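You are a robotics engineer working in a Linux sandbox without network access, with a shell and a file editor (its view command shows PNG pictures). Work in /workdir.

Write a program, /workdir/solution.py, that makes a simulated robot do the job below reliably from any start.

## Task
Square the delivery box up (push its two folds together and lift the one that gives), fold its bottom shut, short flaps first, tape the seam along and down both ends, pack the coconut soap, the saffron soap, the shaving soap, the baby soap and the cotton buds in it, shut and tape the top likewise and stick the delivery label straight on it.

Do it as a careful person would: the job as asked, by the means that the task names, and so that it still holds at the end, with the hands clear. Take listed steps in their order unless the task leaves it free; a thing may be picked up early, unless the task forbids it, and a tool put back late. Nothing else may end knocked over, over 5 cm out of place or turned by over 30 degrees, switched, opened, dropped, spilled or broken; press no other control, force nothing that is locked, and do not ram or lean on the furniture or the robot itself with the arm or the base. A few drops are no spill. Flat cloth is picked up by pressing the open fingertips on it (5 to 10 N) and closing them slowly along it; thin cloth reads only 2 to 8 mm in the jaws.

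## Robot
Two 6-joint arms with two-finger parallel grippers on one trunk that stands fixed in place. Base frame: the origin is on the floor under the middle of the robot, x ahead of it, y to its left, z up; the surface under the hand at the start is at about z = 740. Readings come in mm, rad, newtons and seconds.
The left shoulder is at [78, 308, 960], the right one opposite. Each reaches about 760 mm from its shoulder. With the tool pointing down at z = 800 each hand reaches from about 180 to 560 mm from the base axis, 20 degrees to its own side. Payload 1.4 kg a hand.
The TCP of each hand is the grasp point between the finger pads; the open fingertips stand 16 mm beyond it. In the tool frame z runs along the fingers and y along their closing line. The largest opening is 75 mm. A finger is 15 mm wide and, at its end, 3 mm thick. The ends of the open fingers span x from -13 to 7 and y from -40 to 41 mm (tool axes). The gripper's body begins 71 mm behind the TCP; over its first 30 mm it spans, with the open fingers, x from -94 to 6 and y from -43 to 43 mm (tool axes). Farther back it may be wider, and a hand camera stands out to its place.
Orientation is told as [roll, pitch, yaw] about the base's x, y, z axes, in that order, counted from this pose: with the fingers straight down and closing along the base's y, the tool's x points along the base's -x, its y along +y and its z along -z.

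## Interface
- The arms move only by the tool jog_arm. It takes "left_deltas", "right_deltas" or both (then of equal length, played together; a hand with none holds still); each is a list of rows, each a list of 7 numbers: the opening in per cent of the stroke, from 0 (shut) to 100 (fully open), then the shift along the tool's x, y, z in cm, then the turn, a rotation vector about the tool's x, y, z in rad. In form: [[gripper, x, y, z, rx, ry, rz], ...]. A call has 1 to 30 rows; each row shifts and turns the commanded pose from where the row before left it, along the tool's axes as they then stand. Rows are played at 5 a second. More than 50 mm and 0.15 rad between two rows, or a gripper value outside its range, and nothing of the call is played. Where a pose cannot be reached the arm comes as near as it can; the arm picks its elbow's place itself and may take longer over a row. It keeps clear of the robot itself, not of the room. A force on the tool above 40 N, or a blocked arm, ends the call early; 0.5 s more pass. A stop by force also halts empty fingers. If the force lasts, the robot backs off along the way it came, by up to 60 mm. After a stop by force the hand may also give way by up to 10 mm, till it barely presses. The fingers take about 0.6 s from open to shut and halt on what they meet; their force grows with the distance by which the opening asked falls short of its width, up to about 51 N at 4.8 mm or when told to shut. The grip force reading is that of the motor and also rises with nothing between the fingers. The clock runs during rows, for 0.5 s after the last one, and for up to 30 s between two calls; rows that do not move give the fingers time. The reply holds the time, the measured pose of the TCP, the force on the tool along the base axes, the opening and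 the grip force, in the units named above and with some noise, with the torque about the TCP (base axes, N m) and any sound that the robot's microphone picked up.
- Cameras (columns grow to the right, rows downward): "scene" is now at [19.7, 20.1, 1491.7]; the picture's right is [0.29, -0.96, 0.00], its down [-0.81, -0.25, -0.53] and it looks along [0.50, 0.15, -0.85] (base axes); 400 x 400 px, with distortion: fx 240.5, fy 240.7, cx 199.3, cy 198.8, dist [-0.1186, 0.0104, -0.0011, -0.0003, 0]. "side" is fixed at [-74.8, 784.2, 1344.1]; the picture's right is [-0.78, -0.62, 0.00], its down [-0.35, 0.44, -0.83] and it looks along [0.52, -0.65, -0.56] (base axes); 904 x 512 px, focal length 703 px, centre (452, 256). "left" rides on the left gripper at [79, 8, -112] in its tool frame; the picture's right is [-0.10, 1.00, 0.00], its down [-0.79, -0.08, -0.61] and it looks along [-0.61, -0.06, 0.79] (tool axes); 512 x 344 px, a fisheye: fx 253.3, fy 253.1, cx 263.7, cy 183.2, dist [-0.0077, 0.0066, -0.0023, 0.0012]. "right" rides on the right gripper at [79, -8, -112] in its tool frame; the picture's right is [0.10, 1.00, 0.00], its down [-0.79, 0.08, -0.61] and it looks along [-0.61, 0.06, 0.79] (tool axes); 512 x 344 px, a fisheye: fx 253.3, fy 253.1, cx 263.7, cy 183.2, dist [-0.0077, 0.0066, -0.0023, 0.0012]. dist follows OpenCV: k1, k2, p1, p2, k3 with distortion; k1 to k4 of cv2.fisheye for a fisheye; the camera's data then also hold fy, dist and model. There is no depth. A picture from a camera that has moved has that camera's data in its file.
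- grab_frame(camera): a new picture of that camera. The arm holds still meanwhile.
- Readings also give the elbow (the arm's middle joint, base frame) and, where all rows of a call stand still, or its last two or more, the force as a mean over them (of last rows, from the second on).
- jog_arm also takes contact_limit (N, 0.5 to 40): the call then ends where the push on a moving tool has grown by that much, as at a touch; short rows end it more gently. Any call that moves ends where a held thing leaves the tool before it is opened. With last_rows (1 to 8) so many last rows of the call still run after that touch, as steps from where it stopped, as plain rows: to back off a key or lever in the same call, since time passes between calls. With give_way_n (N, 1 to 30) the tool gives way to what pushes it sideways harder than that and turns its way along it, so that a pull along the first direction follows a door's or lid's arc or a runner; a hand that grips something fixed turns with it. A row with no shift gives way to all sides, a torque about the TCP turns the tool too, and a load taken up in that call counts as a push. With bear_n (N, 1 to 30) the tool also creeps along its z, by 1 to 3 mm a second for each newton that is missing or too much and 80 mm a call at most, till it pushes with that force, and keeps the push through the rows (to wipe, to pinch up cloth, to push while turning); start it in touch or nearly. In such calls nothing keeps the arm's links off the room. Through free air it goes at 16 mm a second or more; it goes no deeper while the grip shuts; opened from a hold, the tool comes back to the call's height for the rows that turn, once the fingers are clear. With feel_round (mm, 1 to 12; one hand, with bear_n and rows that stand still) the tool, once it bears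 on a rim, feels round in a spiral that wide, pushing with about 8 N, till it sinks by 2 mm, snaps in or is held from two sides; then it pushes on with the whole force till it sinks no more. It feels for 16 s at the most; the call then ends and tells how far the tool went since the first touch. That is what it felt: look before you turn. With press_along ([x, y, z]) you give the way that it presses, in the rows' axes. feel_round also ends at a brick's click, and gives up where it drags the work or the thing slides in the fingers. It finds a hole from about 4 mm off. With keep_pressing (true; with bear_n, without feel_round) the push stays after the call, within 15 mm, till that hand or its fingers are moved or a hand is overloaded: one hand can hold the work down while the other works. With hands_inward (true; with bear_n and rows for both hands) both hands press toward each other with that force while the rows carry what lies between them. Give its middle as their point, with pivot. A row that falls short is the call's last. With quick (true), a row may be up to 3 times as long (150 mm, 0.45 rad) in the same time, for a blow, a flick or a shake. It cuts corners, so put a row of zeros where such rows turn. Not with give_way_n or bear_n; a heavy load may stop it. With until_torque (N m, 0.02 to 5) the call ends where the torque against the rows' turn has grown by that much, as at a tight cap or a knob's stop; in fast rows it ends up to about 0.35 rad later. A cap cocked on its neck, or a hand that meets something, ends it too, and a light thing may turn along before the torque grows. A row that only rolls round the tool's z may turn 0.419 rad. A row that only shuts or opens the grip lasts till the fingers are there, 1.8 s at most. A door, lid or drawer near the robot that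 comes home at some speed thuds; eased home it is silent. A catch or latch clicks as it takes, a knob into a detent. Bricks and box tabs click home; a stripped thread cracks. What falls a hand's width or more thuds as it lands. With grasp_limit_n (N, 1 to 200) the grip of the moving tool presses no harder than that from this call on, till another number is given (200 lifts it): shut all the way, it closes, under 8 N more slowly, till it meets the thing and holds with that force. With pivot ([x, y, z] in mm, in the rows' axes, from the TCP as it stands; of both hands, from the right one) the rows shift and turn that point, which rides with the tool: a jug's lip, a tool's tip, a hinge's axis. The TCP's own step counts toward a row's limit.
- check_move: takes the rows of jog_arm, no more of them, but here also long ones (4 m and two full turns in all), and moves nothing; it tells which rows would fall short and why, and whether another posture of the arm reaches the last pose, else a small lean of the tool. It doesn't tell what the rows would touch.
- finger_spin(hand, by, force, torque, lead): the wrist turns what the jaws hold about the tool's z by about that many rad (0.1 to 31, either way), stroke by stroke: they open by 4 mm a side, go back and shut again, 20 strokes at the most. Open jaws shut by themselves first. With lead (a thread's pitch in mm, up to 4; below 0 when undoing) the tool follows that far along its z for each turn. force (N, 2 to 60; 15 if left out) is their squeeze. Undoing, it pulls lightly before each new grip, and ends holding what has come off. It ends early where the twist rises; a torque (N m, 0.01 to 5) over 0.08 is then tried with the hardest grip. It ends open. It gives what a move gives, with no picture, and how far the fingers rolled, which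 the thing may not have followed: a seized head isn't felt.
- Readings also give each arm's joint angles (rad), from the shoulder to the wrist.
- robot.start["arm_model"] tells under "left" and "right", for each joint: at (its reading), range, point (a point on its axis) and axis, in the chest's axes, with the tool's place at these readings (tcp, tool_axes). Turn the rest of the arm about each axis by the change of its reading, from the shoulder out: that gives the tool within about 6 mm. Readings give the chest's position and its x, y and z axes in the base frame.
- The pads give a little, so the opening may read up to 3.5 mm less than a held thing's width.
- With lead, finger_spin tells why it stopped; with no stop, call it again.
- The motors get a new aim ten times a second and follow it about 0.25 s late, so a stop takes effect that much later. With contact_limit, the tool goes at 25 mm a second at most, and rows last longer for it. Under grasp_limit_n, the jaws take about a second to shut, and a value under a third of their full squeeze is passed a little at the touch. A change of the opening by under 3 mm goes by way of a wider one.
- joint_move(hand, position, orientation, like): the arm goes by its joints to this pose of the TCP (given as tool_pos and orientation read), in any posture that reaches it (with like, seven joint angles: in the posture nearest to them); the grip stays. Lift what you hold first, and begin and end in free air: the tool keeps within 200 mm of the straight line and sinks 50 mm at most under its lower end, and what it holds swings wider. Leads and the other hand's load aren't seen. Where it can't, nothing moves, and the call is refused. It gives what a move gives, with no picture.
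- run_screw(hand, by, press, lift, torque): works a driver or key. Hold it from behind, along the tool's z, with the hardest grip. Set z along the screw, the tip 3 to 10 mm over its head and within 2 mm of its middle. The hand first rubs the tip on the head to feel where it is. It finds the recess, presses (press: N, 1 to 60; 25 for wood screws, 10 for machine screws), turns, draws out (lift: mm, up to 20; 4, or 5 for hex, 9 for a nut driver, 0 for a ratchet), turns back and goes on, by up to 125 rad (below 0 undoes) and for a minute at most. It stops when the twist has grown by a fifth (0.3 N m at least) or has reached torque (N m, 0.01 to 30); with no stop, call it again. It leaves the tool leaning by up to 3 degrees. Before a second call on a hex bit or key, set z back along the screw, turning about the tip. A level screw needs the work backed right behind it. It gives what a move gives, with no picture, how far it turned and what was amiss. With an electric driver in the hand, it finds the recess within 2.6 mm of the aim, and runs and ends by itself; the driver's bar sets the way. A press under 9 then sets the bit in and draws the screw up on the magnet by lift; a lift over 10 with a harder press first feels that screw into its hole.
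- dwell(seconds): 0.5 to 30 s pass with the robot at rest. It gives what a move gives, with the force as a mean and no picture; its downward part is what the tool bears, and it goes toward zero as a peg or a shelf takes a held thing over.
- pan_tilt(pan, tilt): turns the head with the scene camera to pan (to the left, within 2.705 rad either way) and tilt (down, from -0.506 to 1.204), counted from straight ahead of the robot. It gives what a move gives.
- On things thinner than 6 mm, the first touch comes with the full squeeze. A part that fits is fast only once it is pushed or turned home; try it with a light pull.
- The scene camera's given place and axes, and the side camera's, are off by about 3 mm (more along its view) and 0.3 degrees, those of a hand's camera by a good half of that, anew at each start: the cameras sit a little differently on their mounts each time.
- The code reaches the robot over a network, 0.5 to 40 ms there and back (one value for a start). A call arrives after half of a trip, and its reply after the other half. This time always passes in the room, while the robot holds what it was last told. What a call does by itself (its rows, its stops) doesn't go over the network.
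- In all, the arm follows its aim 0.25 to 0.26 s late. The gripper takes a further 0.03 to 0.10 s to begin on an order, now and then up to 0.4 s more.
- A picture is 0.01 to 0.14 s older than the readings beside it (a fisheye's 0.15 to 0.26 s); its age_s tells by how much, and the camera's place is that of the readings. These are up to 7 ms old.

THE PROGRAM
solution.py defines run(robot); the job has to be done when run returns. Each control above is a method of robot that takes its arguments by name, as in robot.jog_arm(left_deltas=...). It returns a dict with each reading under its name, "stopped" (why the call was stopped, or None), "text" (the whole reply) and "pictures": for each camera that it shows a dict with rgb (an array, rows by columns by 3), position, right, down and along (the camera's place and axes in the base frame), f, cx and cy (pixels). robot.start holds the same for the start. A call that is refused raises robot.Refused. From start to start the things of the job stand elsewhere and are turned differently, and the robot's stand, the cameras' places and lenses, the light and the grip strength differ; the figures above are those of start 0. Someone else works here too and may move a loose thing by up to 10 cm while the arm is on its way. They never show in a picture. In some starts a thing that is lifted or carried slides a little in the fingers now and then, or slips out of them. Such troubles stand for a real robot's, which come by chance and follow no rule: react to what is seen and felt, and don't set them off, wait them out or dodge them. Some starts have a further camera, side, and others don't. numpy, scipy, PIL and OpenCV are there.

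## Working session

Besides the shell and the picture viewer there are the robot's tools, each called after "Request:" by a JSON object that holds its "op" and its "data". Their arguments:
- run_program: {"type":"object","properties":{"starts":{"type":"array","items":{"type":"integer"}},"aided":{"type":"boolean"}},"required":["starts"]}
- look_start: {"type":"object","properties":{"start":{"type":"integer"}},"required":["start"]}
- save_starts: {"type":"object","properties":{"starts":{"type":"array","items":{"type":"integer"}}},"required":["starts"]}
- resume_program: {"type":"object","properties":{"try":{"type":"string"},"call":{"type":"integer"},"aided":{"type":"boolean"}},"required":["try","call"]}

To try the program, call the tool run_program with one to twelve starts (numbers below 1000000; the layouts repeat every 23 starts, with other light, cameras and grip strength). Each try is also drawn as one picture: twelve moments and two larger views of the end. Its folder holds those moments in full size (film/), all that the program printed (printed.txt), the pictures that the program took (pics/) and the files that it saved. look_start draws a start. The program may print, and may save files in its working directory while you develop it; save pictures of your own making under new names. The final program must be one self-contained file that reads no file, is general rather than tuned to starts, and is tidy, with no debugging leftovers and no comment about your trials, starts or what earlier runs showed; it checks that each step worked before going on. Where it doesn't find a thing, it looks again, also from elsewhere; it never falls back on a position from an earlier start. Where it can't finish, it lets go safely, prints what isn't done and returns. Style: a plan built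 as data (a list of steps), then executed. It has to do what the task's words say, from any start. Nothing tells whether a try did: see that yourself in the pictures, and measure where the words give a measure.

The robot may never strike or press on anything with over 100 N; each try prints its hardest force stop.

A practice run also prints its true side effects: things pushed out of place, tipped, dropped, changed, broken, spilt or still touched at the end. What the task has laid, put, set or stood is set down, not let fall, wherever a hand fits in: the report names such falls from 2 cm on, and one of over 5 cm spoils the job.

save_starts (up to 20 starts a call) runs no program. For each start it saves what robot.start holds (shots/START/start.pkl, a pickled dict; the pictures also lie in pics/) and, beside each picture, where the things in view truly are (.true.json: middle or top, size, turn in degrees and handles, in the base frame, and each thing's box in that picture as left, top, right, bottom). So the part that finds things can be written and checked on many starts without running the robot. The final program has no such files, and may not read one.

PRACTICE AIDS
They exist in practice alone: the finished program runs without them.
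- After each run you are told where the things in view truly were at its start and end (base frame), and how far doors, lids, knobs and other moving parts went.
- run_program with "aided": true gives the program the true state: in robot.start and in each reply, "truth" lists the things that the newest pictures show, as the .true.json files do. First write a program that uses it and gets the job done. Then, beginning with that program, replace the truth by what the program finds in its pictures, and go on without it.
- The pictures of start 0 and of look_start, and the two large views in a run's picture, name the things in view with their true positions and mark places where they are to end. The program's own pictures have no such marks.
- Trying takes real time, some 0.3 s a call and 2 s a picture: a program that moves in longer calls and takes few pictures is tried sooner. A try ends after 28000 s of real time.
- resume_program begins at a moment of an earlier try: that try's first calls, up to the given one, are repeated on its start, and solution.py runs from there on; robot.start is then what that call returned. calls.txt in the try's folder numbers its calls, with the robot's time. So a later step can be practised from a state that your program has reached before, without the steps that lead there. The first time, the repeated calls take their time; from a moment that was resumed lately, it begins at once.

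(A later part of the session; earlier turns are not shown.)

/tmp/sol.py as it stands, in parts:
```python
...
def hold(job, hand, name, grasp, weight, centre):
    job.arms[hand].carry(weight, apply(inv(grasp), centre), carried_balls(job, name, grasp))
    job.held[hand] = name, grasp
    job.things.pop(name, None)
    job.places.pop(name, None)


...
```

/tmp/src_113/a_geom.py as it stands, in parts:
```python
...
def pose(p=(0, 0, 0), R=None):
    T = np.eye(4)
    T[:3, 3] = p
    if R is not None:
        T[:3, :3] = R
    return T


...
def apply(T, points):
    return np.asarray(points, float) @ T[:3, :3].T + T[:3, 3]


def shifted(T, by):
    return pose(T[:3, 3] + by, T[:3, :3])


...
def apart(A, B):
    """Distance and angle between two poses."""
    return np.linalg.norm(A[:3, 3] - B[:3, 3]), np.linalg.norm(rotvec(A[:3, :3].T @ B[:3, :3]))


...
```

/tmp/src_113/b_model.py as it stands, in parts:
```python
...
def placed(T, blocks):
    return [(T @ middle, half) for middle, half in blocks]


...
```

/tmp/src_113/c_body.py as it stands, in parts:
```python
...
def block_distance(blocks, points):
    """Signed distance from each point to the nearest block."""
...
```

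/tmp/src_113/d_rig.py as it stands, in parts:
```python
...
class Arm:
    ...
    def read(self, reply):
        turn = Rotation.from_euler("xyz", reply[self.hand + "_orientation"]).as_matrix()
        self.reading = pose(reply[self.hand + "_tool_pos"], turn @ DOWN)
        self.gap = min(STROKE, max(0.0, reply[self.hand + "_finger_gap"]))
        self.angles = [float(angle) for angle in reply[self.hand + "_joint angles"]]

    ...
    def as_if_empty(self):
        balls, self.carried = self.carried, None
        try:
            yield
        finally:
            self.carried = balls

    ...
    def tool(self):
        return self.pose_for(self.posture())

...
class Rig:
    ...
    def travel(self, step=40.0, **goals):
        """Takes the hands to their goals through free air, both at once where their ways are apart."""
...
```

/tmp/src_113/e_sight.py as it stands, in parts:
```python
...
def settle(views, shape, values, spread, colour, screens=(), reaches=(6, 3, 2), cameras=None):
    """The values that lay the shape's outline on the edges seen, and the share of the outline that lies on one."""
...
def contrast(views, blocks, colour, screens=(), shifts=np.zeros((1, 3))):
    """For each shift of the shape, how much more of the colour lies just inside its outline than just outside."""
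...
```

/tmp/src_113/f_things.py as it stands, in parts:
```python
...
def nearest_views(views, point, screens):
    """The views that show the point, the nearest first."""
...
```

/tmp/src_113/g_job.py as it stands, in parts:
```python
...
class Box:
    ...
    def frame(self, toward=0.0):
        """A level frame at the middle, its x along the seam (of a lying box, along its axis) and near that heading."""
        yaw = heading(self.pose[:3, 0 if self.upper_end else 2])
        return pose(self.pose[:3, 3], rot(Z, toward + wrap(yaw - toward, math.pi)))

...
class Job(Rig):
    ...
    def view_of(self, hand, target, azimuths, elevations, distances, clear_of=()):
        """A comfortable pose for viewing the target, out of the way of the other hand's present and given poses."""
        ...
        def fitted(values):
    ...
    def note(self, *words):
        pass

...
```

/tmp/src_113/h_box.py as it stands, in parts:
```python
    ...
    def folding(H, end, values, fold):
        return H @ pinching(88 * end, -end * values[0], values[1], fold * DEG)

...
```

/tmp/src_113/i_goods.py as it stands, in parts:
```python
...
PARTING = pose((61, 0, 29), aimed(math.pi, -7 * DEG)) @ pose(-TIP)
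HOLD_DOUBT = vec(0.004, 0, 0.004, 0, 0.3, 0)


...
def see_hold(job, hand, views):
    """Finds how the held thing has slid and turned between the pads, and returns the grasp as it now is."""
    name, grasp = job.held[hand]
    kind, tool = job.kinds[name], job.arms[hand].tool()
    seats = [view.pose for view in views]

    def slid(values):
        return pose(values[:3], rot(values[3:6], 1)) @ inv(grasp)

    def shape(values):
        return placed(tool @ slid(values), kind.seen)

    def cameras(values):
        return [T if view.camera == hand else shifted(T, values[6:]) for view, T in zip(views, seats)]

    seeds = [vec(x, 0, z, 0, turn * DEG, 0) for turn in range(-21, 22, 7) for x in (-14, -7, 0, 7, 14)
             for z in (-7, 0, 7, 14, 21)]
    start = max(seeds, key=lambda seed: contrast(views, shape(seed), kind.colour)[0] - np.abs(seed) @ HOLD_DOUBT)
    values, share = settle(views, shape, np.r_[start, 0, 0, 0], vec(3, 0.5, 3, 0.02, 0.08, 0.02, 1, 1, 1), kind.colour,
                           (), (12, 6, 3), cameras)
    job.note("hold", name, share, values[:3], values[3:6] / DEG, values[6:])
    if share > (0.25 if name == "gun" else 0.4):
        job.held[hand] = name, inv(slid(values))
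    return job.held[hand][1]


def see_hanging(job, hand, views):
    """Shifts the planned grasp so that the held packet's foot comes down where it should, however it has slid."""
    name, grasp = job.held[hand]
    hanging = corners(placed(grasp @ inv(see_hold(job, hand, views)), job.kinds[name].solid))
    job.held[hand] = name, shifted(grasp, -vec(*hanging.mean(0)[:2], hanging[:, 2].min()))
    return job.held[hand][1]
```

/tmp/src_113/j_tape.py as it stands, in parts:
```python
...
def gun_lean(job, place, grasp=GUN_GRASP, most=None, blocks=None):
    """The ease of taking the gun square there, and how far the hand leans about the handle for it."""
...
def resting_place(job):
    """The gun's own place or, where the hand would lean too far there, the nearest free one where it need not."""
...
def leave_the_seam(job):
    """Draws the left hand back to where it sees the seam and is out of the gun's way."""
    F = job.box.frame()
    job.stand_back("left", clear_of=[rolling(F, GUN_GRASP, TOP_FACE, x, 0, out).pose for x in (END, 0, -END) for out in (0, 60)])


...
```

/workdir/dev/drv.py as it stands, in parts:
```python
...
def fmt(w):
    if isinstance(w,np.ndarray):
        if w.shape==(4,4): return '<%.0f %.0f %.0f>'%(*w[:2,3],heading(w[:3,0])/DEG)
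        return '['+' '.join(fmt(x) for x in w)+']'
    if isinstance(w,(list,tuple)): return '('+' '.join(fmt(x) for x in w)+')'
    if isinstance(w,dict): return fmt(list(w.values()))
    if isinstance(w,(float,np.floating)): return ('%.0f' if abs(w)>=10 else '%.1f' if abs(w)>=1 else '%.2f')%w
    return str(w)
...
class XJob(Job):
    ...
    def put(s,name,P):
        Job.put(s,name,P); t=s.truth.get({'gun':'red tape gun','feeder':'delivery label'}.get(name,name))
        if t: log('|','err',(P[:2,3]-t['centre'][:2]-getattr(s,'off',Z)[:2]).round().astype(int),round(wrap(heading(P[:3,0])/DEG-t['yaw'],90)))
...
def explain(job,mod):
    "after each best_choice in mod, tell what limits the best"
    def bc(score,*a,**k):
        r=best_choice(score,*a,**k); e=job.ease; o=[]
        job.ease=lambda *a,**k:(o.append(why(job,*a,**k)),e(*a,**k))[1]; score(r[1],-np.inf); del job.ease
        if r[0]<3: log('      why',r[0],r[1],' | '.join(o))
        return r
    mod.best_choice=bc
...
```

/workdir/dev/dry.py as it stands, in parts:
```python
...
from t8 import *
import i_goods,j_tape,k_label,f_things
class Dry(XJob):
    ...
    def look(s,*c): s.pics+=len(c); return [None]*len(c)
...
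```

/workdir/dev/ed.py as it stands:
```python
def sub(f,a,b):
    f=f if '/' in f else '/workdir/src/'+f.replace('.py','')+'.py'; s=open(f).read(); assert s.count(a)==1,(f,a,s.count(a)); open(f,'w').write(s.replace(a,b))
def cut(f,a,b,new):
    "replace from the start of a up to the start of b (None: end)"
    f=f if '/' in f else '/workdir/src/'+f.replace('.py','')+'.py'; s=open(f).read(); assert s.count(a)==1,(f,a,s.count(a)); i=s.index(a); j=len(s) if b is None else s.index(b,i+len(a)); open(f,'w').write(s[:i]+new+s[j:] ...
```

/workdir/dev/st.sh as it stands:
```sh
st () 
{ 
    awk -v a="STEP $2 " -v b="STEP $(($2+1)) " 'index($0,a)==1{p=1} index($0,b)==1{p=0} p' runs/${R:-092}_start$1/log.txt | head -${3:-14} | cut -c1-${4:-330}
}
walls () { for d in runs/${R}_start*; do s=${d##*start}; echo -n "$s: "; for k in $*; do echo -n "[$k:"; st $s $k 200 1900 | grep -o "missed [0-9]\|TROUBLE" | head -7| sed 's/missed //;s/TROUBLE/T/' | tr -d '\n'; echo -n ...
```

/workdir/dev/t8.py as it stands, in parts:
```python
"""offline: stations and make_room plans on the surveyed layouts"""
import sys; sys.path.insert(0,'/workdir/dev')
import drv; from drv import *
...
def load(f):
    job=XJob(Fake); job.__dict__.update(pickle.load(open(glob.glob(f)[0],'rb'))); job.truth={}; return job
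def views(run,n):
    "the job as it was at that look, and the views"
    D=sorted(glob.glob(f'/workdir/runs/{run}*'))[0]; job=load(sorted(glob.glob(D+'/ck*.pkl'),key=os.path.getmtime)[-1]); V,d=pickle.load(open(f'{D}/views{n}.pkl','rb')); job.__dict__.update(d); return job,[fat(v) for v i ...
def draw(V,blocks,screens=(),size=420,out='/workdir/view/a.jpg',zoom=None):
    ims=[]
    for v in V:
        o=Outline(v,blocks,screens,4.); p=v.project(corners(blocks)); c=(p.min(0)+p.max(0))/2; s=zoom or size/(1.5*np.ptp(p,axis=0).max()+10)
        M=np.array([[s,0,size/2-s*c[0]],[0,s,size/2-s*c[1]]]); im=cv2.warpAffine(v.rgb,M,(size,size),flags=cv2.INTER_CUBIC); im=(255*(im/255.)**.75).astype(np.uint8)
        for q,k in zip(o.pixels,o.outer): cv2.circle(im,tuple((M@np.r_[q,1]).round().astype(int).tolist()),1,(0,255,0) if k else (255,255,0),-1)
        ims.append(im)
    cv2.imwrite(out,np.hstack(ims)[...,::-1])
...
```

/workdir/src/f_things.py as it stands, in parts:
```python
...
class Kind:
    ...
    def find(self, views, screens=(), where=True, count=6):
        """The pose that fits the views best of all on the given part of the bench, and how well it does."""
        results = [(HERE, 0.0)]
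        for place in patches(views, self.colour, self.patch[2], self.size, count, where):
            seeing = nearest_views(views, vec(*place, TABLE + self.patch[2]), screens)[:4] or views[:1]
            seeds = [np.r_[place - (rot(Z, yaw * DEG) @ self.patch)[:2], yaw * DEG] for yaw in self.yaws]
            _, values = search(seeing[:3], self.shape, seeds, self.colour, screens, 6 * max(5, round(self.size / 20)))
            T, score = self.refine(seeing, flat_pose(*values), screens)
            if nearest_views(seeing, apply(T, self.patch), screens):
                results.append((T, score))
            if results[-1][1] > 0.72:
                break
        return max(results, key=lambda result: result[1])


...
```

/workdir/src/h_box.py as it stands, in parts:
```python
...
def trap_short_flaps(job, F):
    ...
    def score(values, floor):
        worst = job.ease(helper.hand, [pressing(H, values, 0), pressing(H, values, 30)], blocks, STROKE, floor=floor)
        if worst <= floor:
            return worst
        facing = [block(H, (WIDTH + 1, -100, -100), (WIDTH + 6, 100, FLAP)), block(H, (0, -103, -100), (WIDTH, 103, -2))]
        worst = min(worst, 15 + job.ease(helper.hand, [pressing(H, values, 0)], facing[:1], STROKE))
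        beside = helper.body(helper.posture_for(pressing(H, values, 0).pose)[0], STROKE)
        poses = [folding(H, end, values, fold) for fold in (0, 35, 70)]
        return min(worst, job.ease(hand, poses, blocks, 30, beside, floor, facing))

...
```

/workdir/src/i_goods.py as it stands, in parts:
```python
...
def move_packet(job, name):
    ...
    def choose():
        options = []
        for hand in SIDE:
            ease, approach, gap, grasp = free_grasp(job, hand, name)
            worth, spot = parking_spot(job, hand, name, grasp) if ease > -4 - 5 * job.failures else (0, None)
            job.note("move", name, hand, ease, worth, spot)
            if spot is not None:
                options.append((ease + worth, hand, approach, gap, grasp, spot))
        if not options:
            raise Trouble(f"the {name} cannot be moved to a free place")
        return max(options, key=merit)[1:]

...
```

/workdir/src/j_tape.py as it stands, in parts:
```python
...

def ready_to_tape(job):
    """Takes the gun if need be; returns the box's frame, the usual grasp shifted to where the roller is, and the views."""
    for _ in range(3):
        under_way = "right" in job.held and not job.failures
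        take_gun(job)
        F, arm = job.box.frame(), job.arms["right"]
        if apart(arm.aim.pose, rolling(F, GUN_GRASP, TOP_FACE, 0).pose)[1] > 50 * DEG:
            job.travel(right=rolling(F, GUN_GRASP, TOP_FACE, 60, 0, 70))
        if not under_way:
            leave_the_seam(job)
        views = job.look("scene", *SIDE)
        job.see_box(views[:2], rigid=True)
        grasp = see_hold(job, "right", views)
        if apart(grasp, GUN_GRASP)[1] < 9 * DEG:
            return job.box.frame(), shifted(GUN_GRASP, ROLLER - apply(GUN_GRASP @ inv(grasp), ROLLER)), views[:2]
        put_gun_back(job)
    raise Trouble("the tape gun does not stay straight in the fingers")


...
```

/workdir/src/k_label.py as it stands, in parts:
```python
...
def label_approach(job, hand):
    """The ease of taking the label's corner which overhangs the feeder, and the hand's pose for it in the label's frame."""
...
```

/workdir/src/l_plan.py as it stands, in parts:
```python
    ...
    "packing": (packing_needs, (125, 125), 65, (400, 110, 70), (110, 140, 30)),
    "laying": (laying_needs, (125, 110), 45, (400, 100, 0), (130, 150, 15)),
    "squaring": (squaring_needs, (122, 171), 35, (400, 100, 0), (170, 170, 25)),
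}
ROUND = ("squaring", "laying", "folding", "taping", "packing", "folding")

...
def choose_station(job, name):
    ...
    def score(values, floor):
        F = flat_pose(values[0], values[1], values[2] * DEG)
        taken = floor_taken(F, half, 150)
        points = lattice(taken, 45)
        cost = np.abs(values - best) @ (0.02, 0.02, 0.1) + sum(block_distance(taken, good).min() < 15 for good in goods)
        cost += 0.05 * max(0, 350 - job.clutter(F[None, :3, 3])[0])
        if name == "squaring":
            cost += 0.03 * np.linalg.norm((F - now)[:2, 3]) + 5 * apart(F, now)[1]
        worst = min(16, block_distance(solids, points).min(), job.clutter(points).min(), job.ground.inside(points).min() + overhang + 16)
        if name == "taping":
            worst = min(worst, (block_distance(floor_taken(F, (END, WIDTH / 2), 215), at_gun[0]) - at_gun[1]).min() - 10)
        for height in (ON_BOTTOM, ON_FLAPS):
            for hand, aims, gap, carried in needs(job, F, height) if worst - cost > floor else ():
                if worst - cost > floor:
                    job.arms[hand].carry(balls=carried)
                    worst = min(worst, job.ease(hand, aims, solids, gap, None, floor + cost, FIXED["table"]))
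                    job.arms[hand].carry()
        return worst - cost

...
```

```bash
cd /workdir && . dev/st.sh; R=113; st 102 21 22 170; grep -h "hold gun" runs/11[23]_start*/log.txt | awk '{printf "%s ",$4}'; echo;  st 105 17 60 150 | grep -v "close look\|packed"; st 105 19 20 150
```

```text
STEP 21 call 746 t 1297: tape the top seam down its far end 
   746 gun lean 5.7 8.0 
   749 close look gun 0.88 (1.5 0.00) 
   754 close look gun 0.80 (1.6 0.01) 
   759 close look gun 0.49 (2.4 0.01) 
   760 gun gap 22 
   767 box 0.85 [0 0 0 90] 
   767 hold gun 0.09 [-2.1 -0.08 -3.8] [0.23 -2.4 0.27] [-0.07 0.33 -0.00] 
   767 helper 32 [-38 39 -74] | -1:0 | -1:0 | -0:0 | 0:0 | 22:0 | 23:0 | 23:0 | 23:0 | 23:0 | 18:0 | 18:0 | 22:0 | 23:0 | missed 3 
   794 box 0.81 [34 -16 -6 90] 
   794 hold gun 0.10 [5.7 0.03 6.4] [0.08 -13 -0.05] [-0.02 -0.18 -0.06] 
   794 helper 31 [-19 42 -83] | -2:0 | -2:0 | -2:0 | 2:0 | 14:0 | 31:0 | 28:0 | 27:0 | 27:0 | 21:0 | 21:0 | 23:0 | 21:0 | missed 3 
   824 box 0.81 [21 -16 -6 90] 
   824 hold gun 0.08 [-3.2 -0.06 1.7] [0.39 -2.9 0.50] [0.03 0.44 -0.19] 
   824 helper 34 [-19 42 -83] | -1:0 | -2:0 | -0:0 | 5:0 | 21:0 | 24:0 | 32:0 | 36:0 | 36:0 | 24:0 | 18:0 | 20:0 | 21:0 | missed 3 
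   849 TROUBLE too little tape came off on the box's end tape_end:354 
   857 box 0.67 [14 -18 -5 90 54 81 51 84] 
   864 box 0.90 [-1 -2 -1 90] 
   864 hold gun 0.10 [14 0.24 -0.71] [0.55 -5.1 0.21] [-0.00 0.15 0.01] 
   864 helper 34 [-19 42 -83] | -10:0 | -6:0 | -1:0 | 0:0 | 13:0 | 29:0 | 32:0 | 32:0 | 34:0 | 16:0 | 16:0 | 18:0 | 23:0 | missed 3 
   893 box 0.87 [12 -26 -9 90] 
   893 hold gun 0.10 [8.4 -0.08 6.1] [-0.25 -4.9 0.16] [-0.08 -0.21 0.01] 
0.70 0.51 0.75 0.71 0.70 0.73 0.53 0.67 0.50 0.69 0.56 0.61 0.44 0.47 0.37 0.61 0.54 0.64 0.64 0.58 0.64 0.52 0.70 0.57 0.56 0.55 0.52 0.63 0.57 0.67 0.67 0.67 0.69 0.51 0.69 0.60 0.58 0.54 0.48 0.48 0.45 0.52 0.56 0.57 0.47 0.45 0.61 0.60 1.0 0.96 0.53 0.59 0.56 0.66 0.62 0.70 0.69 0.46 0.58 0.58 0.83 0.86 0.52 0.51 0.51 0.64 0.66 0.63 0.70 0.40 0.67 0.54 0.60 0.84 0.96 0.60 0.60 0.69 0.63 0.69 0.60 0.57 0.76 0.78 0.50 0.52 0.60 0.61 0.64 0.66 0.64 0.78 0.78 0.76 0.67 0.60 0.64 0.58 0.57 0.62 0.68 0.73 0.58 0.66 0.63 0.65 0.60 0.50 0.66 0.47 0.53 0.52 0.40 0.69 0.51 0.68 0.67 0.68 0.69 0.67 0.56 0.71 0.58 0.59 0.57 0.58 0.60 0.57 0.60 0.56 0.51 0.65 0.49 0.09 0.10 0.08 0.10 0.10 0.21 0.11 0.20 0.57 0.60 0.55 0.79 0.75 0.77 0.70 0.65 0.60 0.67 0.66 0.57 0.60 0.55 0.60 0.65 0.68 0.73 0.67 0.70 0.57 0.75 0.67 0.62 0.60 0.62 0.81 0.64 0.71 0.71 0.68 0.56 0.52 0.77 0.51 0.75 0.58 0.57 0.53 0.82 0.60 0.78 0.67 0.65 0.61 0.54 0.71 0.66 0.67 0.49 0.61 0.44 0.61 0.55 0.55 0.51 0.50 0.68 0.62 0.63 0.80 0.82 0.62 0.48 0.73 0.62 0.67 0.58 0.70 0.64 0.79 0.65 0.68 0.53 0.63 0.61 0.73 0.55 0.56 0.52 0.52 0.58 0.40 0.68 0.65 0.66 0.51 0.39 0.70 0.51 0.49 0.51 0.49 
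STEP 17 call 605 t 1011: pack the cotton buds 
   605 slot 5.7 -434 [-50 28 180 -6.0 4.0 4.0] 
   605 move cotton buds left -19 0 None 
   605 move cotton buds right -3145 0 None 
   605 TROUBLE the cotton buds cannot be moved to a free place pack:368 reach_for:97 choose:355 move_packet:214 reach_for:97 choose:211 
   612 box 0.95 [1 2 0 89 0 0 0 0] | cot 0.79 3.8 
   619 box 0.96 [-1 -2 -1 89] 
   619 slot 5.6 -434 [-50 28 180 -6.0 4.0 4.0] 
   619 move cotton buds left -19 0 None 
   619 move cotton buds right -3145 0 None 
   619 TROUBLE the cotton buds cannot be moved to a free place pack:368 reach_for:97 choose:355 move_packet:214 reach_for:97 choose:211 
   626 box 0.95 [1 2 1 89 0 0 0 0] | cot 0.81 3.7 
   633 box 0.97 [-1 -2 0 89] 
   633 slot 5.6 -434 [-50 28 180 -6.0 4.0 4.0] 
   633 move cotton buds left -19 0 None 
   633 move cotton buds right -3145 0 None 
   633 TROUBLE the cotton buds cannot be moved to a free place pack:368 reach_for:97 choose:355 move_packet:214 reach_for:97 choose:211 
   640 box 0.96 [1 2 0 89 0 0 0 0] | cot 0.84 4.6 
   647 box 0.96 [-2 -1 -1 89] 
   647 slot 5.6 -434 [-50 28 180 -6.0 4.0 4.0] 
   647 move cotton buds left -19 6.5 <561 390 128> 
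   647 move cotton buds right -3145 0 None 
   665 hold cotton buds 0.48 [3.4 0.74 28] [0.10 -12 1.7] [0.00 0.00 0.00] | 6.8 | -3.1 | 3.5 | -1.4 
   674 slot -0.36 7.6 [-49 25 181 -6.0 4.8 3.1] 
   685 cotton buds 0.88 <547 404 126> 
   685 slot 5.6 8.0 [-50 28 180 -6.0 4.0 4.0] 
   705 box 0.93 [2 1 1 89] 
   705 hold cotton buds 1.0 [-2.4 0.54 6.5] [-0.16 0.76 0.61] [0.00 0.00 0.00] | 0.45 | 0.49 | -0.67 | 0.41 
   721 box 0.94 [0 0 0 89] 
   cpu 27 
STEP 19 call 758 t 1283: tuck the top's short flaps under 
   758 trap (25 -246 18 -309) [68 -0.34 30 59] 
   760 TROUBLE the left hand cannot reach its goal tuck_short_flaps:171 trap_short_flaps:367 pinch:198 travel:370 
   767 box 0.94 [-1 -1 0 90 0 75 0 75] 
   767 trap (25 -241 18 -308) [68 -0.60 30 60] 
   785 TROUBLE the left hand cannot reach [474. 219. 900.] tuck_short_flaps:171 trap_short_flaps:375 follow:235 order:122 
   794 box 0.94 [0 -1 -1 90 36 87 0 87] 
   794 trap (25 -223 17 -315) [65 -0.70 30 61] 
   819 box 0.95 [-2 0 -1 90 38 84 -1 84] 
   cpu 16 
```

```bash
cd /workdir && cp -r src /tmp/src_113b && cat > /tmp/e.py <<'E'
import sys; sys.path.insert(0,'/workdir/dev')
from ed import *
sub('f_things',"""            if nearest_views(seeing, apply(T, self.patch), screens):
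""","""            middle = apply(T, self.patch)
            if nearest_views(seeing, middle, screens) and (not screens or block_distance(screens, middle[None])[0] > 5):
""")
sub('h_box',"""        poses = [folding(H, end, values, fold) for fold in (0, 35, 70)]
""","""        poses = [folding(H, end, values, fold) @ pose(-back * Z) for fold, back in ((0, 0), (35, 0), (70, 0), (0, 42), (40, 45))]
""")
sub('i_goods',"if ease > -4 - 5 * job.failures","if ease > -4 - 9 * job.failures")
sub('l_plan',"""    "laying": (laying_needs, (125, 110), 45, (400, 100, 0), (130, 150, 15)),
    "squaring": (squaring_needs, (122, 171), 35, (400, 100, 0), (170, 170, 25)),
""","""    "squaring": (squaring_needs, (122, 171), 35, (400, 100, 0), (170, 170, 25)),
    "laying": (laying_needs, (125, 110), 45, (400, 100, 0), (130, 150, 15)),
""")
sub('l_plan',"""            cost += 0.03 * np.linalg.norm((F - now)[:2, 3]) + 5 * apart(F, now)[1]
""","""            cost += 0.03 * np.linalg.norm((F - now)[:2, 3]) + 5 * apart(F, now)[1]
        if name == "laying":
            cost += 0.08 * max(0, apart(F, job.stations["squaring"])[0] - 55)
""")
E
python3 /tmp/e.py; cat dev/ed.py; grep -n "^def block_distance" -A14 src/*.py; grep -n "^def contrast" -A16 src/e_sight.py; cat > /tmp/a.py <<'E'
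import sys; sys.path.insert(0,'/workdir/dev')
from t8 import *
job=load('/workdir/runs/113_start111/ck1.pkl'); print(block_distance(job.things['gun'],apply(job.places['saffron soap'],job.kinds['saffron soap'].patch)[None]))
job,V=views('113_start102',767)
job.held['right']=('gun',GUN_GRASP)
kind=job.kinds['gun']; tool=job.arms['right'].tool()
print([v.camera for v in V])
def shape(v): return placed(tool@pose(v[:3],rot(v[3:6],1))@inv(GUN_GRASP),kind.seen)
t=time.time()
for turn in range(-63,64,7):
    r=max((contrast(V,shape(vec(x,0,z,0,turn*DEG,0)),'red')[0],x,z) for x in (-28,-14,0,14,28) for z in (-7,7,21)); print(turn,np.round(r,2),end=' ')
print(time.time()-t)
draw(V,shape(np.zeros(6)),size=330)
E
dev/py /tmp/a.py
```

```text
def sub(f,a,b):
    f=f if '/' in f else '/workdir/src/'+f.replace('.py','')+'.py'; s=open(f).read(); assert s.count(a)==1,(f,a,s.count(a)); open(f,'w').write(s.replace(a,b))
def cut(f,a,b,new):
    "replace from the start of a up to the start of b (None: end)"
    f=f if '/' in f else '/workdir/src/'+f.replace('.py','')+'.py'; s=open(f).read(); assert s.count(a)==1,(f,a,s.count(a)); i=s.index(a); j=len(s) if b is None else s.index(b,i+len(a)); open(f,'w').write(s[:i]+new+s[j:])
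src/c_body.py:63:def block_distance(blocks, points):
src/c_body.py-64-    """Signed distance from each point to the nearest block."""
src/c_body.py-65-    nearest = np.full(points.shape[:-1], np.inf)
src/c_body.py-66-    for T, half in blocks:
src/c_body.py-67-        out = np.abs((points - T[:3, 3]) @ T[:3, :3]) - half
src/c_body.py-68-        beyond = np.maximum(out, 0)
src/c_body.py-69-        distance = np.sqrt(np.einsum("...i,...i", beyond, beyond))
src/c_body.py-70-        inside = np.maximum(np.maximum(out[..., 0], out[..., 1]), out[..., 2])
src/c_body.py-71-        nearest = np.minimum(nearest, distance + np.minimum(inside, 0))
src/c_body.py-72-    return nearest
125:def contrast(views, blocks, colour, screens=(), shifts=np.zeros((1, 3))):
126-    """For each shift of the shape, how much more of the colour lies just inside its outline than just outside."""
127-    total, count = np.zeros(len(shifts)), np.zeros(len(shifts))
128-    for view in views:
129-        outline = Outline(view, blocks, screens, 10.0)
130-        outline.keep(outline.outer)
131-        points = outline.points(blocks)
132-        pixels = view.project(points + shifts[:, None])
133-        width = np.maximum(5 * view.focal[0] / np.linalg.norm(points - view.pose[:3, 3], axis=1), 2)[:, None]
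134-        inside, outside = pixels - width * outline.normals, pixels + width * outline.normals
135-        seen, like = view.usable(inside) & view.usable(outside), view.likeness(colour)
136-        total += ((sample(like, inside) - 0.7 * sample(like, outside)) * seen).sum(1)
137-        count += seen.sum(1)
138-    return total / (np.maximum(count, 0.6 * count.max()) + 3)
139-
140-
141-def rim_share(views, part, screens):
[3.9843454]
['scene', 'left', 'right']
-63 [ 0.57 28.   21.  ] -56 [ 0.58 28.   21.  ] -49 [ 0.63 28.   21.  ] -42 [ 0.55 28.   21.  ] -35 [ 0.54 28.   21.  ] -28 [ 0.44 28.   21.  ] -21 [ 0.34 28.   21.  ] -14 [ 0.26 28.   21.  ] -7 [ 0.23 28.   21.  ] 0 [ 0.3 28.  21. ] 7 [ 0.3 28.  21. ] 14 [ 0.29 28.   21.  ] 21 [ 0.3 28.  21. ] 28 [ 0.26 28.   21.  ] 35 [ 0.26 28.   21.  ] 42 [ 0.2 28.  21. ] 49 [ 0.16 14.   -7.  ] 56 [ 0.12 28.    7.  ] 63 [ 0.15 28.   21.  ] 2.726790189743042
```

View /workdir/view/a.jpg

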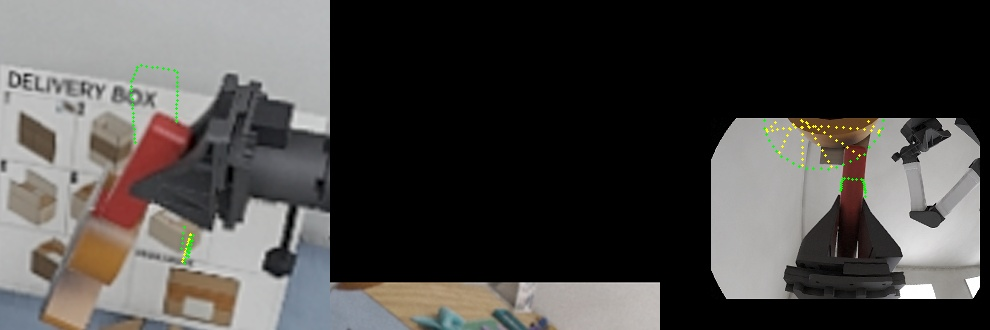

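```bash
cd /workdir && cat > /tmp/e.py <<'E'
import sys; sys.path.insert(0,'/workdir/dev')
from ed import *
sub('f_things',"(not screens or block_distance(screens, middle[None])[0] > 5)","block_distance(screens, middle[None])[0] > 7")
cut('i_goods',"    seeds = [vec(x, 0, z, 0, turn * DEG, 0) for turn","def see_hanging",'''    def fitted(turns, xs, zs, count):
        seeds = [vec(x, 0, z, 0, turn * DEG, 0) for turn in turns for x in xs for z in zs]
        seeds.sort(key=lambda seed: np.abs(seed) @ HOLD_DOUBT - contrast(views, shape(seed), kind.colour)[0])
        return max((settle(views, shape, np.r_[seed, 0, 0, 0], HOLD_SPREAD, kind.colour, (), (12, 6, 3), cameras)[::-1]
                    for seed in seeds[:count]), key=merit)

    share, values = fitted(range(-21, 22, 7), range(-14, 15, 7), range(-7, 22, 7), 1)
    if name == "gun" and share < 0.35:
        share, values = max((share, values), fitted(range(-54, 55, 6), range(-36, 37, 9), range(-9, 28, 9), 16), key=merit)
    job.note("hold", name, share, values[:3], values[3:6] / DEG, values[6:])
    if share > (0.25 if name == "gun" else 0.4):
        job.held[hand] = name, inv(slid(values))
    return job.held[hand][1]


''')
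sub('i_goods',"HOLD_DOUBT = vec(0.004, 0, 0.004, 0, 0.3, 0)\n","HOLD_DOUBT, HOLD_SPREAD = vec(0.004, 0, 0.004, 0, 0.3, 0), vec(3, 0.5, 3, 0.02, 0.08, 0.02, 1, 1, 1)\n")
E
python3 /tmp/e.py; sed -i 's/def fitted(turns, xs/def fitted(pivots, xs/; s/for turn in turns for x in xs/for turn in pivots for x in xs/' src/i_goods.py; cat > /tmp/a.py <<'E'
import sys; sys.path.insert(0,'/workdir/dev')
from t8 import *
ims=[]
for n in (767,794,824,864):
    job,V=views('113_start102',n); job.note=say
    job.held['right']=('gun',GUN_GRASP); t=time.time()
    g=see_hold(job,'right',V); print(time.time()-t)
    draw(V,placed(job.arms['right'].tool()@inv(g),job.kinds['gun'].seen),size=250); ims.append(cv2.imread('view/a.jpg'))
    with job.arms['right'].as_if_empty():
        place=resting_place(job); print(gun_lean(job,place,g,40), fmt(g), fmt(GUN_GRASP))
cv2.imwrite('view/a.jpg',np.vstack(ims[:3]))
E
dev/py /tmp/a.py
```

```text
hold gun 0.41 [24 -0.05 25] [-0.03 -45 -0.20] [-0.08 -0.19 -0.16]
14.059399843215942
(np.float64(-32.28510246737637), 0.5934119456780721) <-83 -17 -0> <-48 -18 0>
hold gun 0.45 [26 0.38 26] [0.33 -23 -0.34] [0.31 -0.64 0.18]
12.570939302444458
(5.1622419590427215, 0.4188790204786391) <-82 -17 -0> <-48 -18 0>
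hold gun 0.44 [28 0.18 30] [0.37 -23 -0.84] [0.75 -0.98 0.75]
12.487683057785034
(5.022615618883176, 0.4886921905584123) <-86 -17 -1> <-48 -18 0>
hold gun 0.34 [26 0.26 30] [-0.06 -21 -0.73] [0.59 -0.87 0.67]
12.281934022903442
(5.232055129122495, 0.3839724354387525) <-83 -17 -1> <-48 -18 0>
```

View /workdir/view/a.jpg

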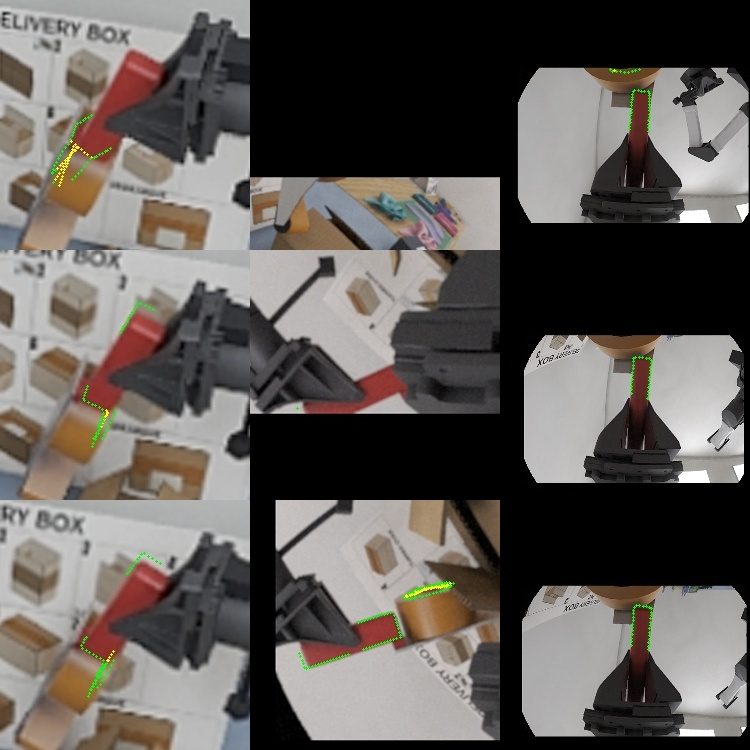

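```bash
cd /workdir && cat > /tmp/e.py <<'E'
import sys; sys.path.insert(0,'/workdir/dev')
from ed import *
sub('i_goods','''    if share > (0.25 if name == "gun" else 0.4):''','''    if share > 0.4 or name == "gun":''')
sub('i_goods','''if name == "gun" and share < 0.35:''','''if name == "gun" and share < 0.3:''')
sub('j_tape','''        grasp = see_hold(job, "right", views)
        if apart''','''        grasp = see_hold(job, "right", views)
        if max(vec(*apart(grasp, GUN_GRASP)) / (25, 15 * DEG)) > 1:
            grasp = see_gun_from_the_side(job)
        if apart''')
sub('j_tape','''def ready_to_tape(job):''','''def see_gun_from_the_side(job):
    """Takes a close look at a gun that has slid far in the fingers, and returns the grasp."""
    job.held["right"] = "gun", GUN_GRASP
    job.travel(left=job.view_of("left", job.arms["right"].tip(), (95, 170), (15, 50), (260, 360)))
    grasp = see_hold(job, "right", job.look("scene", *SIDE))
    hold(job, "right", "gun", grasp, GUN_WEIGHT, GUN_CENTRE)
    leave_the_seam(job)
    return grasp


def ready_to_tape(job):''')
E
python3 /tmp/e.py; cat > /tmp/a.py <<'E'
import sys; sys.path.insert(0,'/workdir/dev')
from t8 import *
job,V=views('113_start102',824); job.held['right']=('gun',GUN_GRASP); g=see_hold(job,'right',V)
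job,V=views('113_start102',767)
sys.argv=['x','[]']
exec(open('/workdir/dev/dry.py').read())
job.__class__=Dry; job.pics=0; job.warn={}; job.keep=0; job.note=say; job.failures=0
job.held['right']=('gun',GUN_GRASP)
c=[0]
def sh(job,h,v):
    c[0]+=1
    if c[0]<3: job.held[h]=('gun',g)
    return job.held[h][1]
j_tape.see_hold=sh
print(fmt(ready_to_tape(job)[1]),job.warn,job.n)
E
dev/py /tmp/a.py 2>&1 | tail -12;  . dev/st.sh; R=113; st 97 27 30 200;  grep -h " label \(left\|right\)" runs/113_start97/log.txt; st 98 2 40 200
```

```text
   824 hold gun 0.44 [28 0.18 30] [0.37 -23 -0.84] [0.75 -0.98 0.75]
close look gun 1.0 (0.00 0.00)
gun lean 5.7 10
close look gun 1.0 (0.00 0.00)
close look gun 1.0 (0.00 0.00)
close look gun 1.0 (0.00 0.00)
gun gap 22
<-48 -18 0> {} 786
STEP 27 call 857 t 1460: stick the label on 
   859 label left 0.21 [91 45 0.79] 
   862 label seen 0.78 (1.9 0.00) 
  ! 865 jog_arm stopped in row 1 (left hand): the force on the tool passed its limit at 40 N (the readings are from after the stop) 
   866 TROUBLE stopped in row 1 (left hand): the force on the tool passed its limit at 40 N (the readings are from after the stop); the commanded pose is now the measured one stick_label:78 take_label
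   873 box 0.87 [-2 1 1 90] 
   875 label left 0.90 [91 45 0.79] 
   878 label seen 0.80 (0.28 0.01) 
   888 label gap 0.00 
   894 box 0.86 [0 -1 0 90] 
   894 hold label 0.08 [-14 0.02 0.87] [-0.11 -20 -0.16] [0.02 0.07 0.10] 
   894 TROUBLE the label is not between the fingers stick_label:100 
   902 box 0.88 [0 0 0 89] 
   904 label left -20 [70 43 -1.0] 
  ! 905 jog_arm stopped in row 30 (left hand): the arm was blocked (arm near the robot's body) 
   906 TROUBLE stopped in row 30 (left hand): the arm was blocked (arm near the robot's body); the commanded pose is now the measured one stick_label:78 take_label:47 travel:380 follow:242 play:201 
   914 box 0.86 [-1 1 0 90] 
   916 label left -20 [70 43 -1.0] 
  ! 917 jog_arm ["left hand out of reach, approached as far as the arm can: row 29 (row 29: the arm would meet the robot's body; short by 9.0 mm and 0.035 rad)"] 
   918 TROUBLE a hand could not go all the way stick_label:78 take_label:47 travel:380 follow:242 play:201 
FAILED step 27 call 918: Stopped('a hand could not go all the way') attempt:255 stick_label:78 take_label:47 travel:380 follow:242 play:201 
   650 label left 0.21 [91 45 0.79] 
   650 label right -4.1 [110 43 0.26] 
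   859 label left 0.21 [91 45 0.79] 
   875 label left 0.90 [91 45 0.79] 
   904 label left -20 [70 43 -1.0] 
   916 label left -20 [70 43 -1.0] 
STEP 2 call 64 t 124: make room 
   64 feeder 109 5.3 78 495 
   64 nudge 39 11 [31 46] | -0.16 -0.17 | 5.5 0.95 | 12 2.2 | 17 4.5 | 18 7.0 | 12 8.8 | 2.2 9.0 
   79 feeder seen 0.60 (1.7 0.00) 
   79 nudge 13 13 [25 39] | 0.97 -0.09 | 2.5 0.47 | 5.6 0.81 | 8.6 2.0 | 11 3.7 | 13 4.9 | 11 6.2 
   96 feeder seen 0.18 (1.5 0.02) 
   103 feeder 0.94 <524 -229 -5> 
   106 feeder 0.96 <526 -230 -5> 
   106 nudge 16 13 [25 39] | 2.5 -0.25 | -0.30 -0.21 | 3.6 0.59 | 6.8 1.3 | 11 2.5 | 14 3.8 | 12 5.1 
   123 feeder seen 0.33 (5.2 0.16) 
   130 feeder 0.94 <522 -231 -5> 
   133 feeder 0.96 <525 -231 -4> 
   133 move shaving soap left 10 7.4 <416 391 -127> 
   133 move shaving soap right -690 0 None 
   136 close look shaving soap 0.70 (1.8 0.01) 
   141 close look shaving soap 0.72 (0.66 0.00) 
   146 close look shaving soap 0.69 (1.4 0.00) | gap -0.20 
   151 hold shaving soap 1.0 [0.96 -0.36 -1.5] [0.21 0.10 -0.74] [0.00 0.00 0.00] | 2.5 | 0.03 | -1.5 | -0.97 
   160 move coconut soap left 10 6.3 <423 498 -82> 
   160 move coconut soap right 7.0 -28 <401 -211 -96> 
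   163 close look coconut soap 0.95 (2.1 0.01) 
   168 close look coconut soap 0.95 (0.70 0.00) 
   173 close look coconut soap 0.91 (0.57 0.00) | gap -0.30 
   178 hold coconut soap 0.96 [-1.8 0.08 -3.0] [0.02 -1.9 -0.04] [0.00 0.00 0.00] | 3.7 | -0.58 | -1.5 | -0.80 
   188 rest -6.9 [-111 -14 -6.4 23] 
   188 slide 1.6 [-23 55 2.2 0.92 -0.19 0.00] 
   192 close look gun 0.87 (6.2 0.00) 
   197 close look gun 0.84 (1.2 0.00) 
   202 close look gun 0.20 (18 0.10) 
   211 gun 0.92 <806 -170 -78> 
   211 slide -120 [-1.0 64 -15 0.09 0.43 0.00] 
   214 close look gun 0.80 (12 0.00) 
   215 slide -241 [0.00 64 -16 0.01 -0.03 0.00] 
   218 close look gun 0.79 (3.9 0.01) 
   223 close look gun 0.67 (3.0 0.02) 
   223 TROUBLE the right hand cannot reach [ 782. -113.  775.] make_room:136 draw_gun_near:159 slide_gun:95 reach_for_gun:165 reach_for:106 arrive:254 follow:235 order:122 
   230 box 0.96 [0 1 0 3] | coc 0.93 6.0 | saf 0.82 4.2 | sha 0.72 4.2 | bab 0.77 4.0 | cot 0.76 4.4 
   232 feeder 109 15 78 495 
   232 rest -6.9 [-111 -14 -6.4 23] 
   232 slide -268 [0.00 64 -15 -0.07 0.01 0.00] 
```

```bash
cd /workdir && cat > /tmp/a.py <<'E'
import sys; sys.path.insert(0,'/workdir/dev')
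from t8 import *
import k_label
job,V=views('113_start97',862); job.note=say; job.held={}
print(fmt(job.places['feeder']), fmt(job.box.frame()), [fmt(a.stand) for a in job.arms.values()],[a.stand[2,3] for a in job.arms.values()], [a.zeros/DEG for a in job.arms.values()])
explain(job,k_label)
for h in SIDE: label_approach(job,h)
for dx in (15,30):
    job.put('feeder',shifted(job.places['feeder'],15*X))
    for h in SIDE: label_approach(job,h)
ims=[views('113_start97',n)[1][0].rgb for n in (862,878)]+[views('113_start97',875)[1][0].rgb[20:364]]
cv2.imwrite('view/a.jpg',np.hstack(ims)[...,::-1])
E
dev/py /tmp/a.py; sed -n 862,868p runs/113_start97/calls.txt;  sed -n 878,889p runs/113_start97/calls.txt; grep -h " label \(left\|right\)" runs/11[23]_start*/log.txt | awk '{printf "%s%s ",substr($3,1,1),$4}'; sed -n 1,62p src/c_body.py | cut -c1-170
```

```text
<223 -145 0> <434 131 -2> ['<24 1 0>', '<22 -4 -0>'] [np.float64(-1.114764237003783), np.float64(-0.8071748554290252)] [array([-0.03584369,  1.05357692, -0.44486663,  0.33817811,  0.03003482,
       -4.26568715]), array([-0.65239273,  1.09690967, -0.19649927, -0.05898733,  2.05312941,
       -1.40441124])]
      why 0.21 [91 45 0.79] l 3:trunk/56 4:trunk/20 5:trunk/1 32:trunk/1 | l 3:?/5
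label left 0.21 [91 45 0.79]
      why -4.1 [110 43 0.26] r -1:trunk/1 8:trunk/1 19:trunk/1 32:trunk/20 | r 2:?/24
label right -4.1 [110 43 0.26]
label left 5.1 [89 32 1.0]
      why 1.6 [110 40 0.11] r 14:trunk/1 23:trunk/1 33:trunk/1 38:trunk/20 | r 2:?/24
label right 1.6 [110 40 0.11]
label left 7.1 [80 43 0.45]
      why 2.6 [103 28 1.0] r 31:trunk/1 35:trunk/1 42:trunk/1 48:trunk/20 | r 3:?/24
label right 2.6 [103 28 1.0]
862 1472.7 s grab_frame
863 1474.9 s jog_arm
864 1476.4 s jog_arm
865 1477.4 s jog_arm
866 1478.2 s joint_move
867 1478.9 s jog_arm
868 1480.8 s jog_arm
878 1499.5 s grab_frame
879 1501.7 s jog_arm
880 1503.2 s jog_arm
881 1503.9 s jog_arm
882 1504.6 s jog_arm
883 1505.5 s jog_arm
884 1506.4 s jog_arm
885 1507.3 s jog_arm
886 1509.5 s jog_arm
887 1510.8 s jog_arm
888 1512.9 s jog_arm
889 1516.1 s jog_arm
l7.5 r7.0 r7.0 l8.0 r8.0 r8.0 l7.7 r7.6 r7.6 l7.5 r7.5 r7.5 l8.0 r8.0 r8.0 l7.7 r7.6 r7.6 l8.0 r8.0 r8.0 l8.0 r8.0 r8.0 l8.0 r7.5 r7.5 l8.0 r8.0 r8.0 l7.6 r7.3 l6.1 r8.0 r8.0 l8.0 r8.0 r8.0 l8.0 r8.0 r8.0 l8.0 r7.5 r7.5 r7.6 l8.0 r8.0 r8.0 l8.0 r8.0 r8.0 l0.21 r-4.1 l0.21 l0.90 l-20 l-20 from b_model import *

# ----------------------------------------------------------------------------------------------
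# The arm as a set of balls, for keeping clear of things
# ----------------------------------------------------------------------------------------------


def beads(start, end, count):
    return np.linspace(start, end, count)


ARM_BALLS = {
    1: beads((0, 0, 60, 42), (0, 0, 264, 46), 5),
    2: beads((30, 0, 55, 42), (215, 0, 60, 34), 6),
    3: np.array([(0, 14, 0, 36), (0, -14, 0, 36), (35, 0, 55, 32), (74, 0, 48, 32), (74, 0, 72, 31),
                 *[(*(vec(74, 0) + 16 * level(k * 60 * DEG)[:2]), 89, 15) for k in range(6)]]),
}
HAND_BALLS = np.vstack([
    beads((-44, 0, -118, 35), (-44, 0, -175, 36), 3),
    *[beads((x, -31, -86, 16), (x, 31, -86, 16), 4) for x in (-81, -56, -32, -7)],
    beads((0, 0, -130, 8), (64, 0, -124, 9), 5), (85, 8, -120, 17), (85, -8, -120, 17),
])
FINGER_BALLS = np.vstack([
    (-4, 0, 13, 3), (4, 0, 13, 3), (3, 1, 5, 4), (-7, 1, 5, 4), beads((2, 2, -4, 5), (-12, 2, -4, 5), 2),
    beads((1, 3, -15, 6), (-18, 3, -15, 6), 3), beads((0, 5, -28, 7), (-28, 5, -28, 7), 3),
    beads((-2, 8, -42, 9), (-41, 8, -42, 9), 3), beads((-5, 14, -59, 13), (-78, 14, -64, 13), 4),
])


def turns(axis, angles):
    K = np.cross(np.eye(3), axis)
    return np.eye(3) + np.sin(angles)[:, None, None] * K + (1 - np.cos(angles))[:, None, None] * (K @ K)


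def hand_balls(gap, carried=None):
    """Balls of the gripper in the tool frame, the fingers first."""
    finger = FINGER_BALLS + (0, gap / 2, 0, 0)
    return np.vstack([finger, finger * (1, -1, 1, 1), HAND_BALLS] + ([] if carried is None else [carried]))


def arm_balls(hand, postures, tool_balls):
    """Centres (posture, ball, 3) and radii of the tool's and the links' balls."""
    angles = np.atleast_2d(postures) - JOINT_ZERO
    p, R = np.tile(arm_base(hand), (len(angles), 1)), np.eye(3)
    centres = []
    for joint, (axis, link) in enumerate(zip(JOINT_AXES, LINKS)):
        R = R @ turns(axis, angles[:, joint])
        if joint in ARM_BALLS:
            centres.append(p[:, None] + ARM_BALLS[joint][:, :3] @ R.transpose(0, 2, 1))
        p = p + R @ link
    centres.insert(0, p[:, None] + tool_balls[:, :3] @ (R @ TOOL_IN_WRIST).transpose(0, 2, 1))
    return np.concatenate(centres, 1), np.concatenate([tool_balls[:, 3]] + [b[:, 3] for b in ARM_BALLS.values()])


def shoulder_distance(hand, elbows, points):
    """Distance from each posture's points to the arm's own shoulder and upper arm."""
    foot = arm_base(hand) - 20 * Z
    ways, along = points - foot, (elbows - foot)[:, None]
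    share = np.clip((ways * along).sum(-1, keepdims=True) / (along ** 2).sum(-1, keepdims=True), 0, 1)
    return np.linalg.norm(ways - share * along, axis=-1) - 62
```

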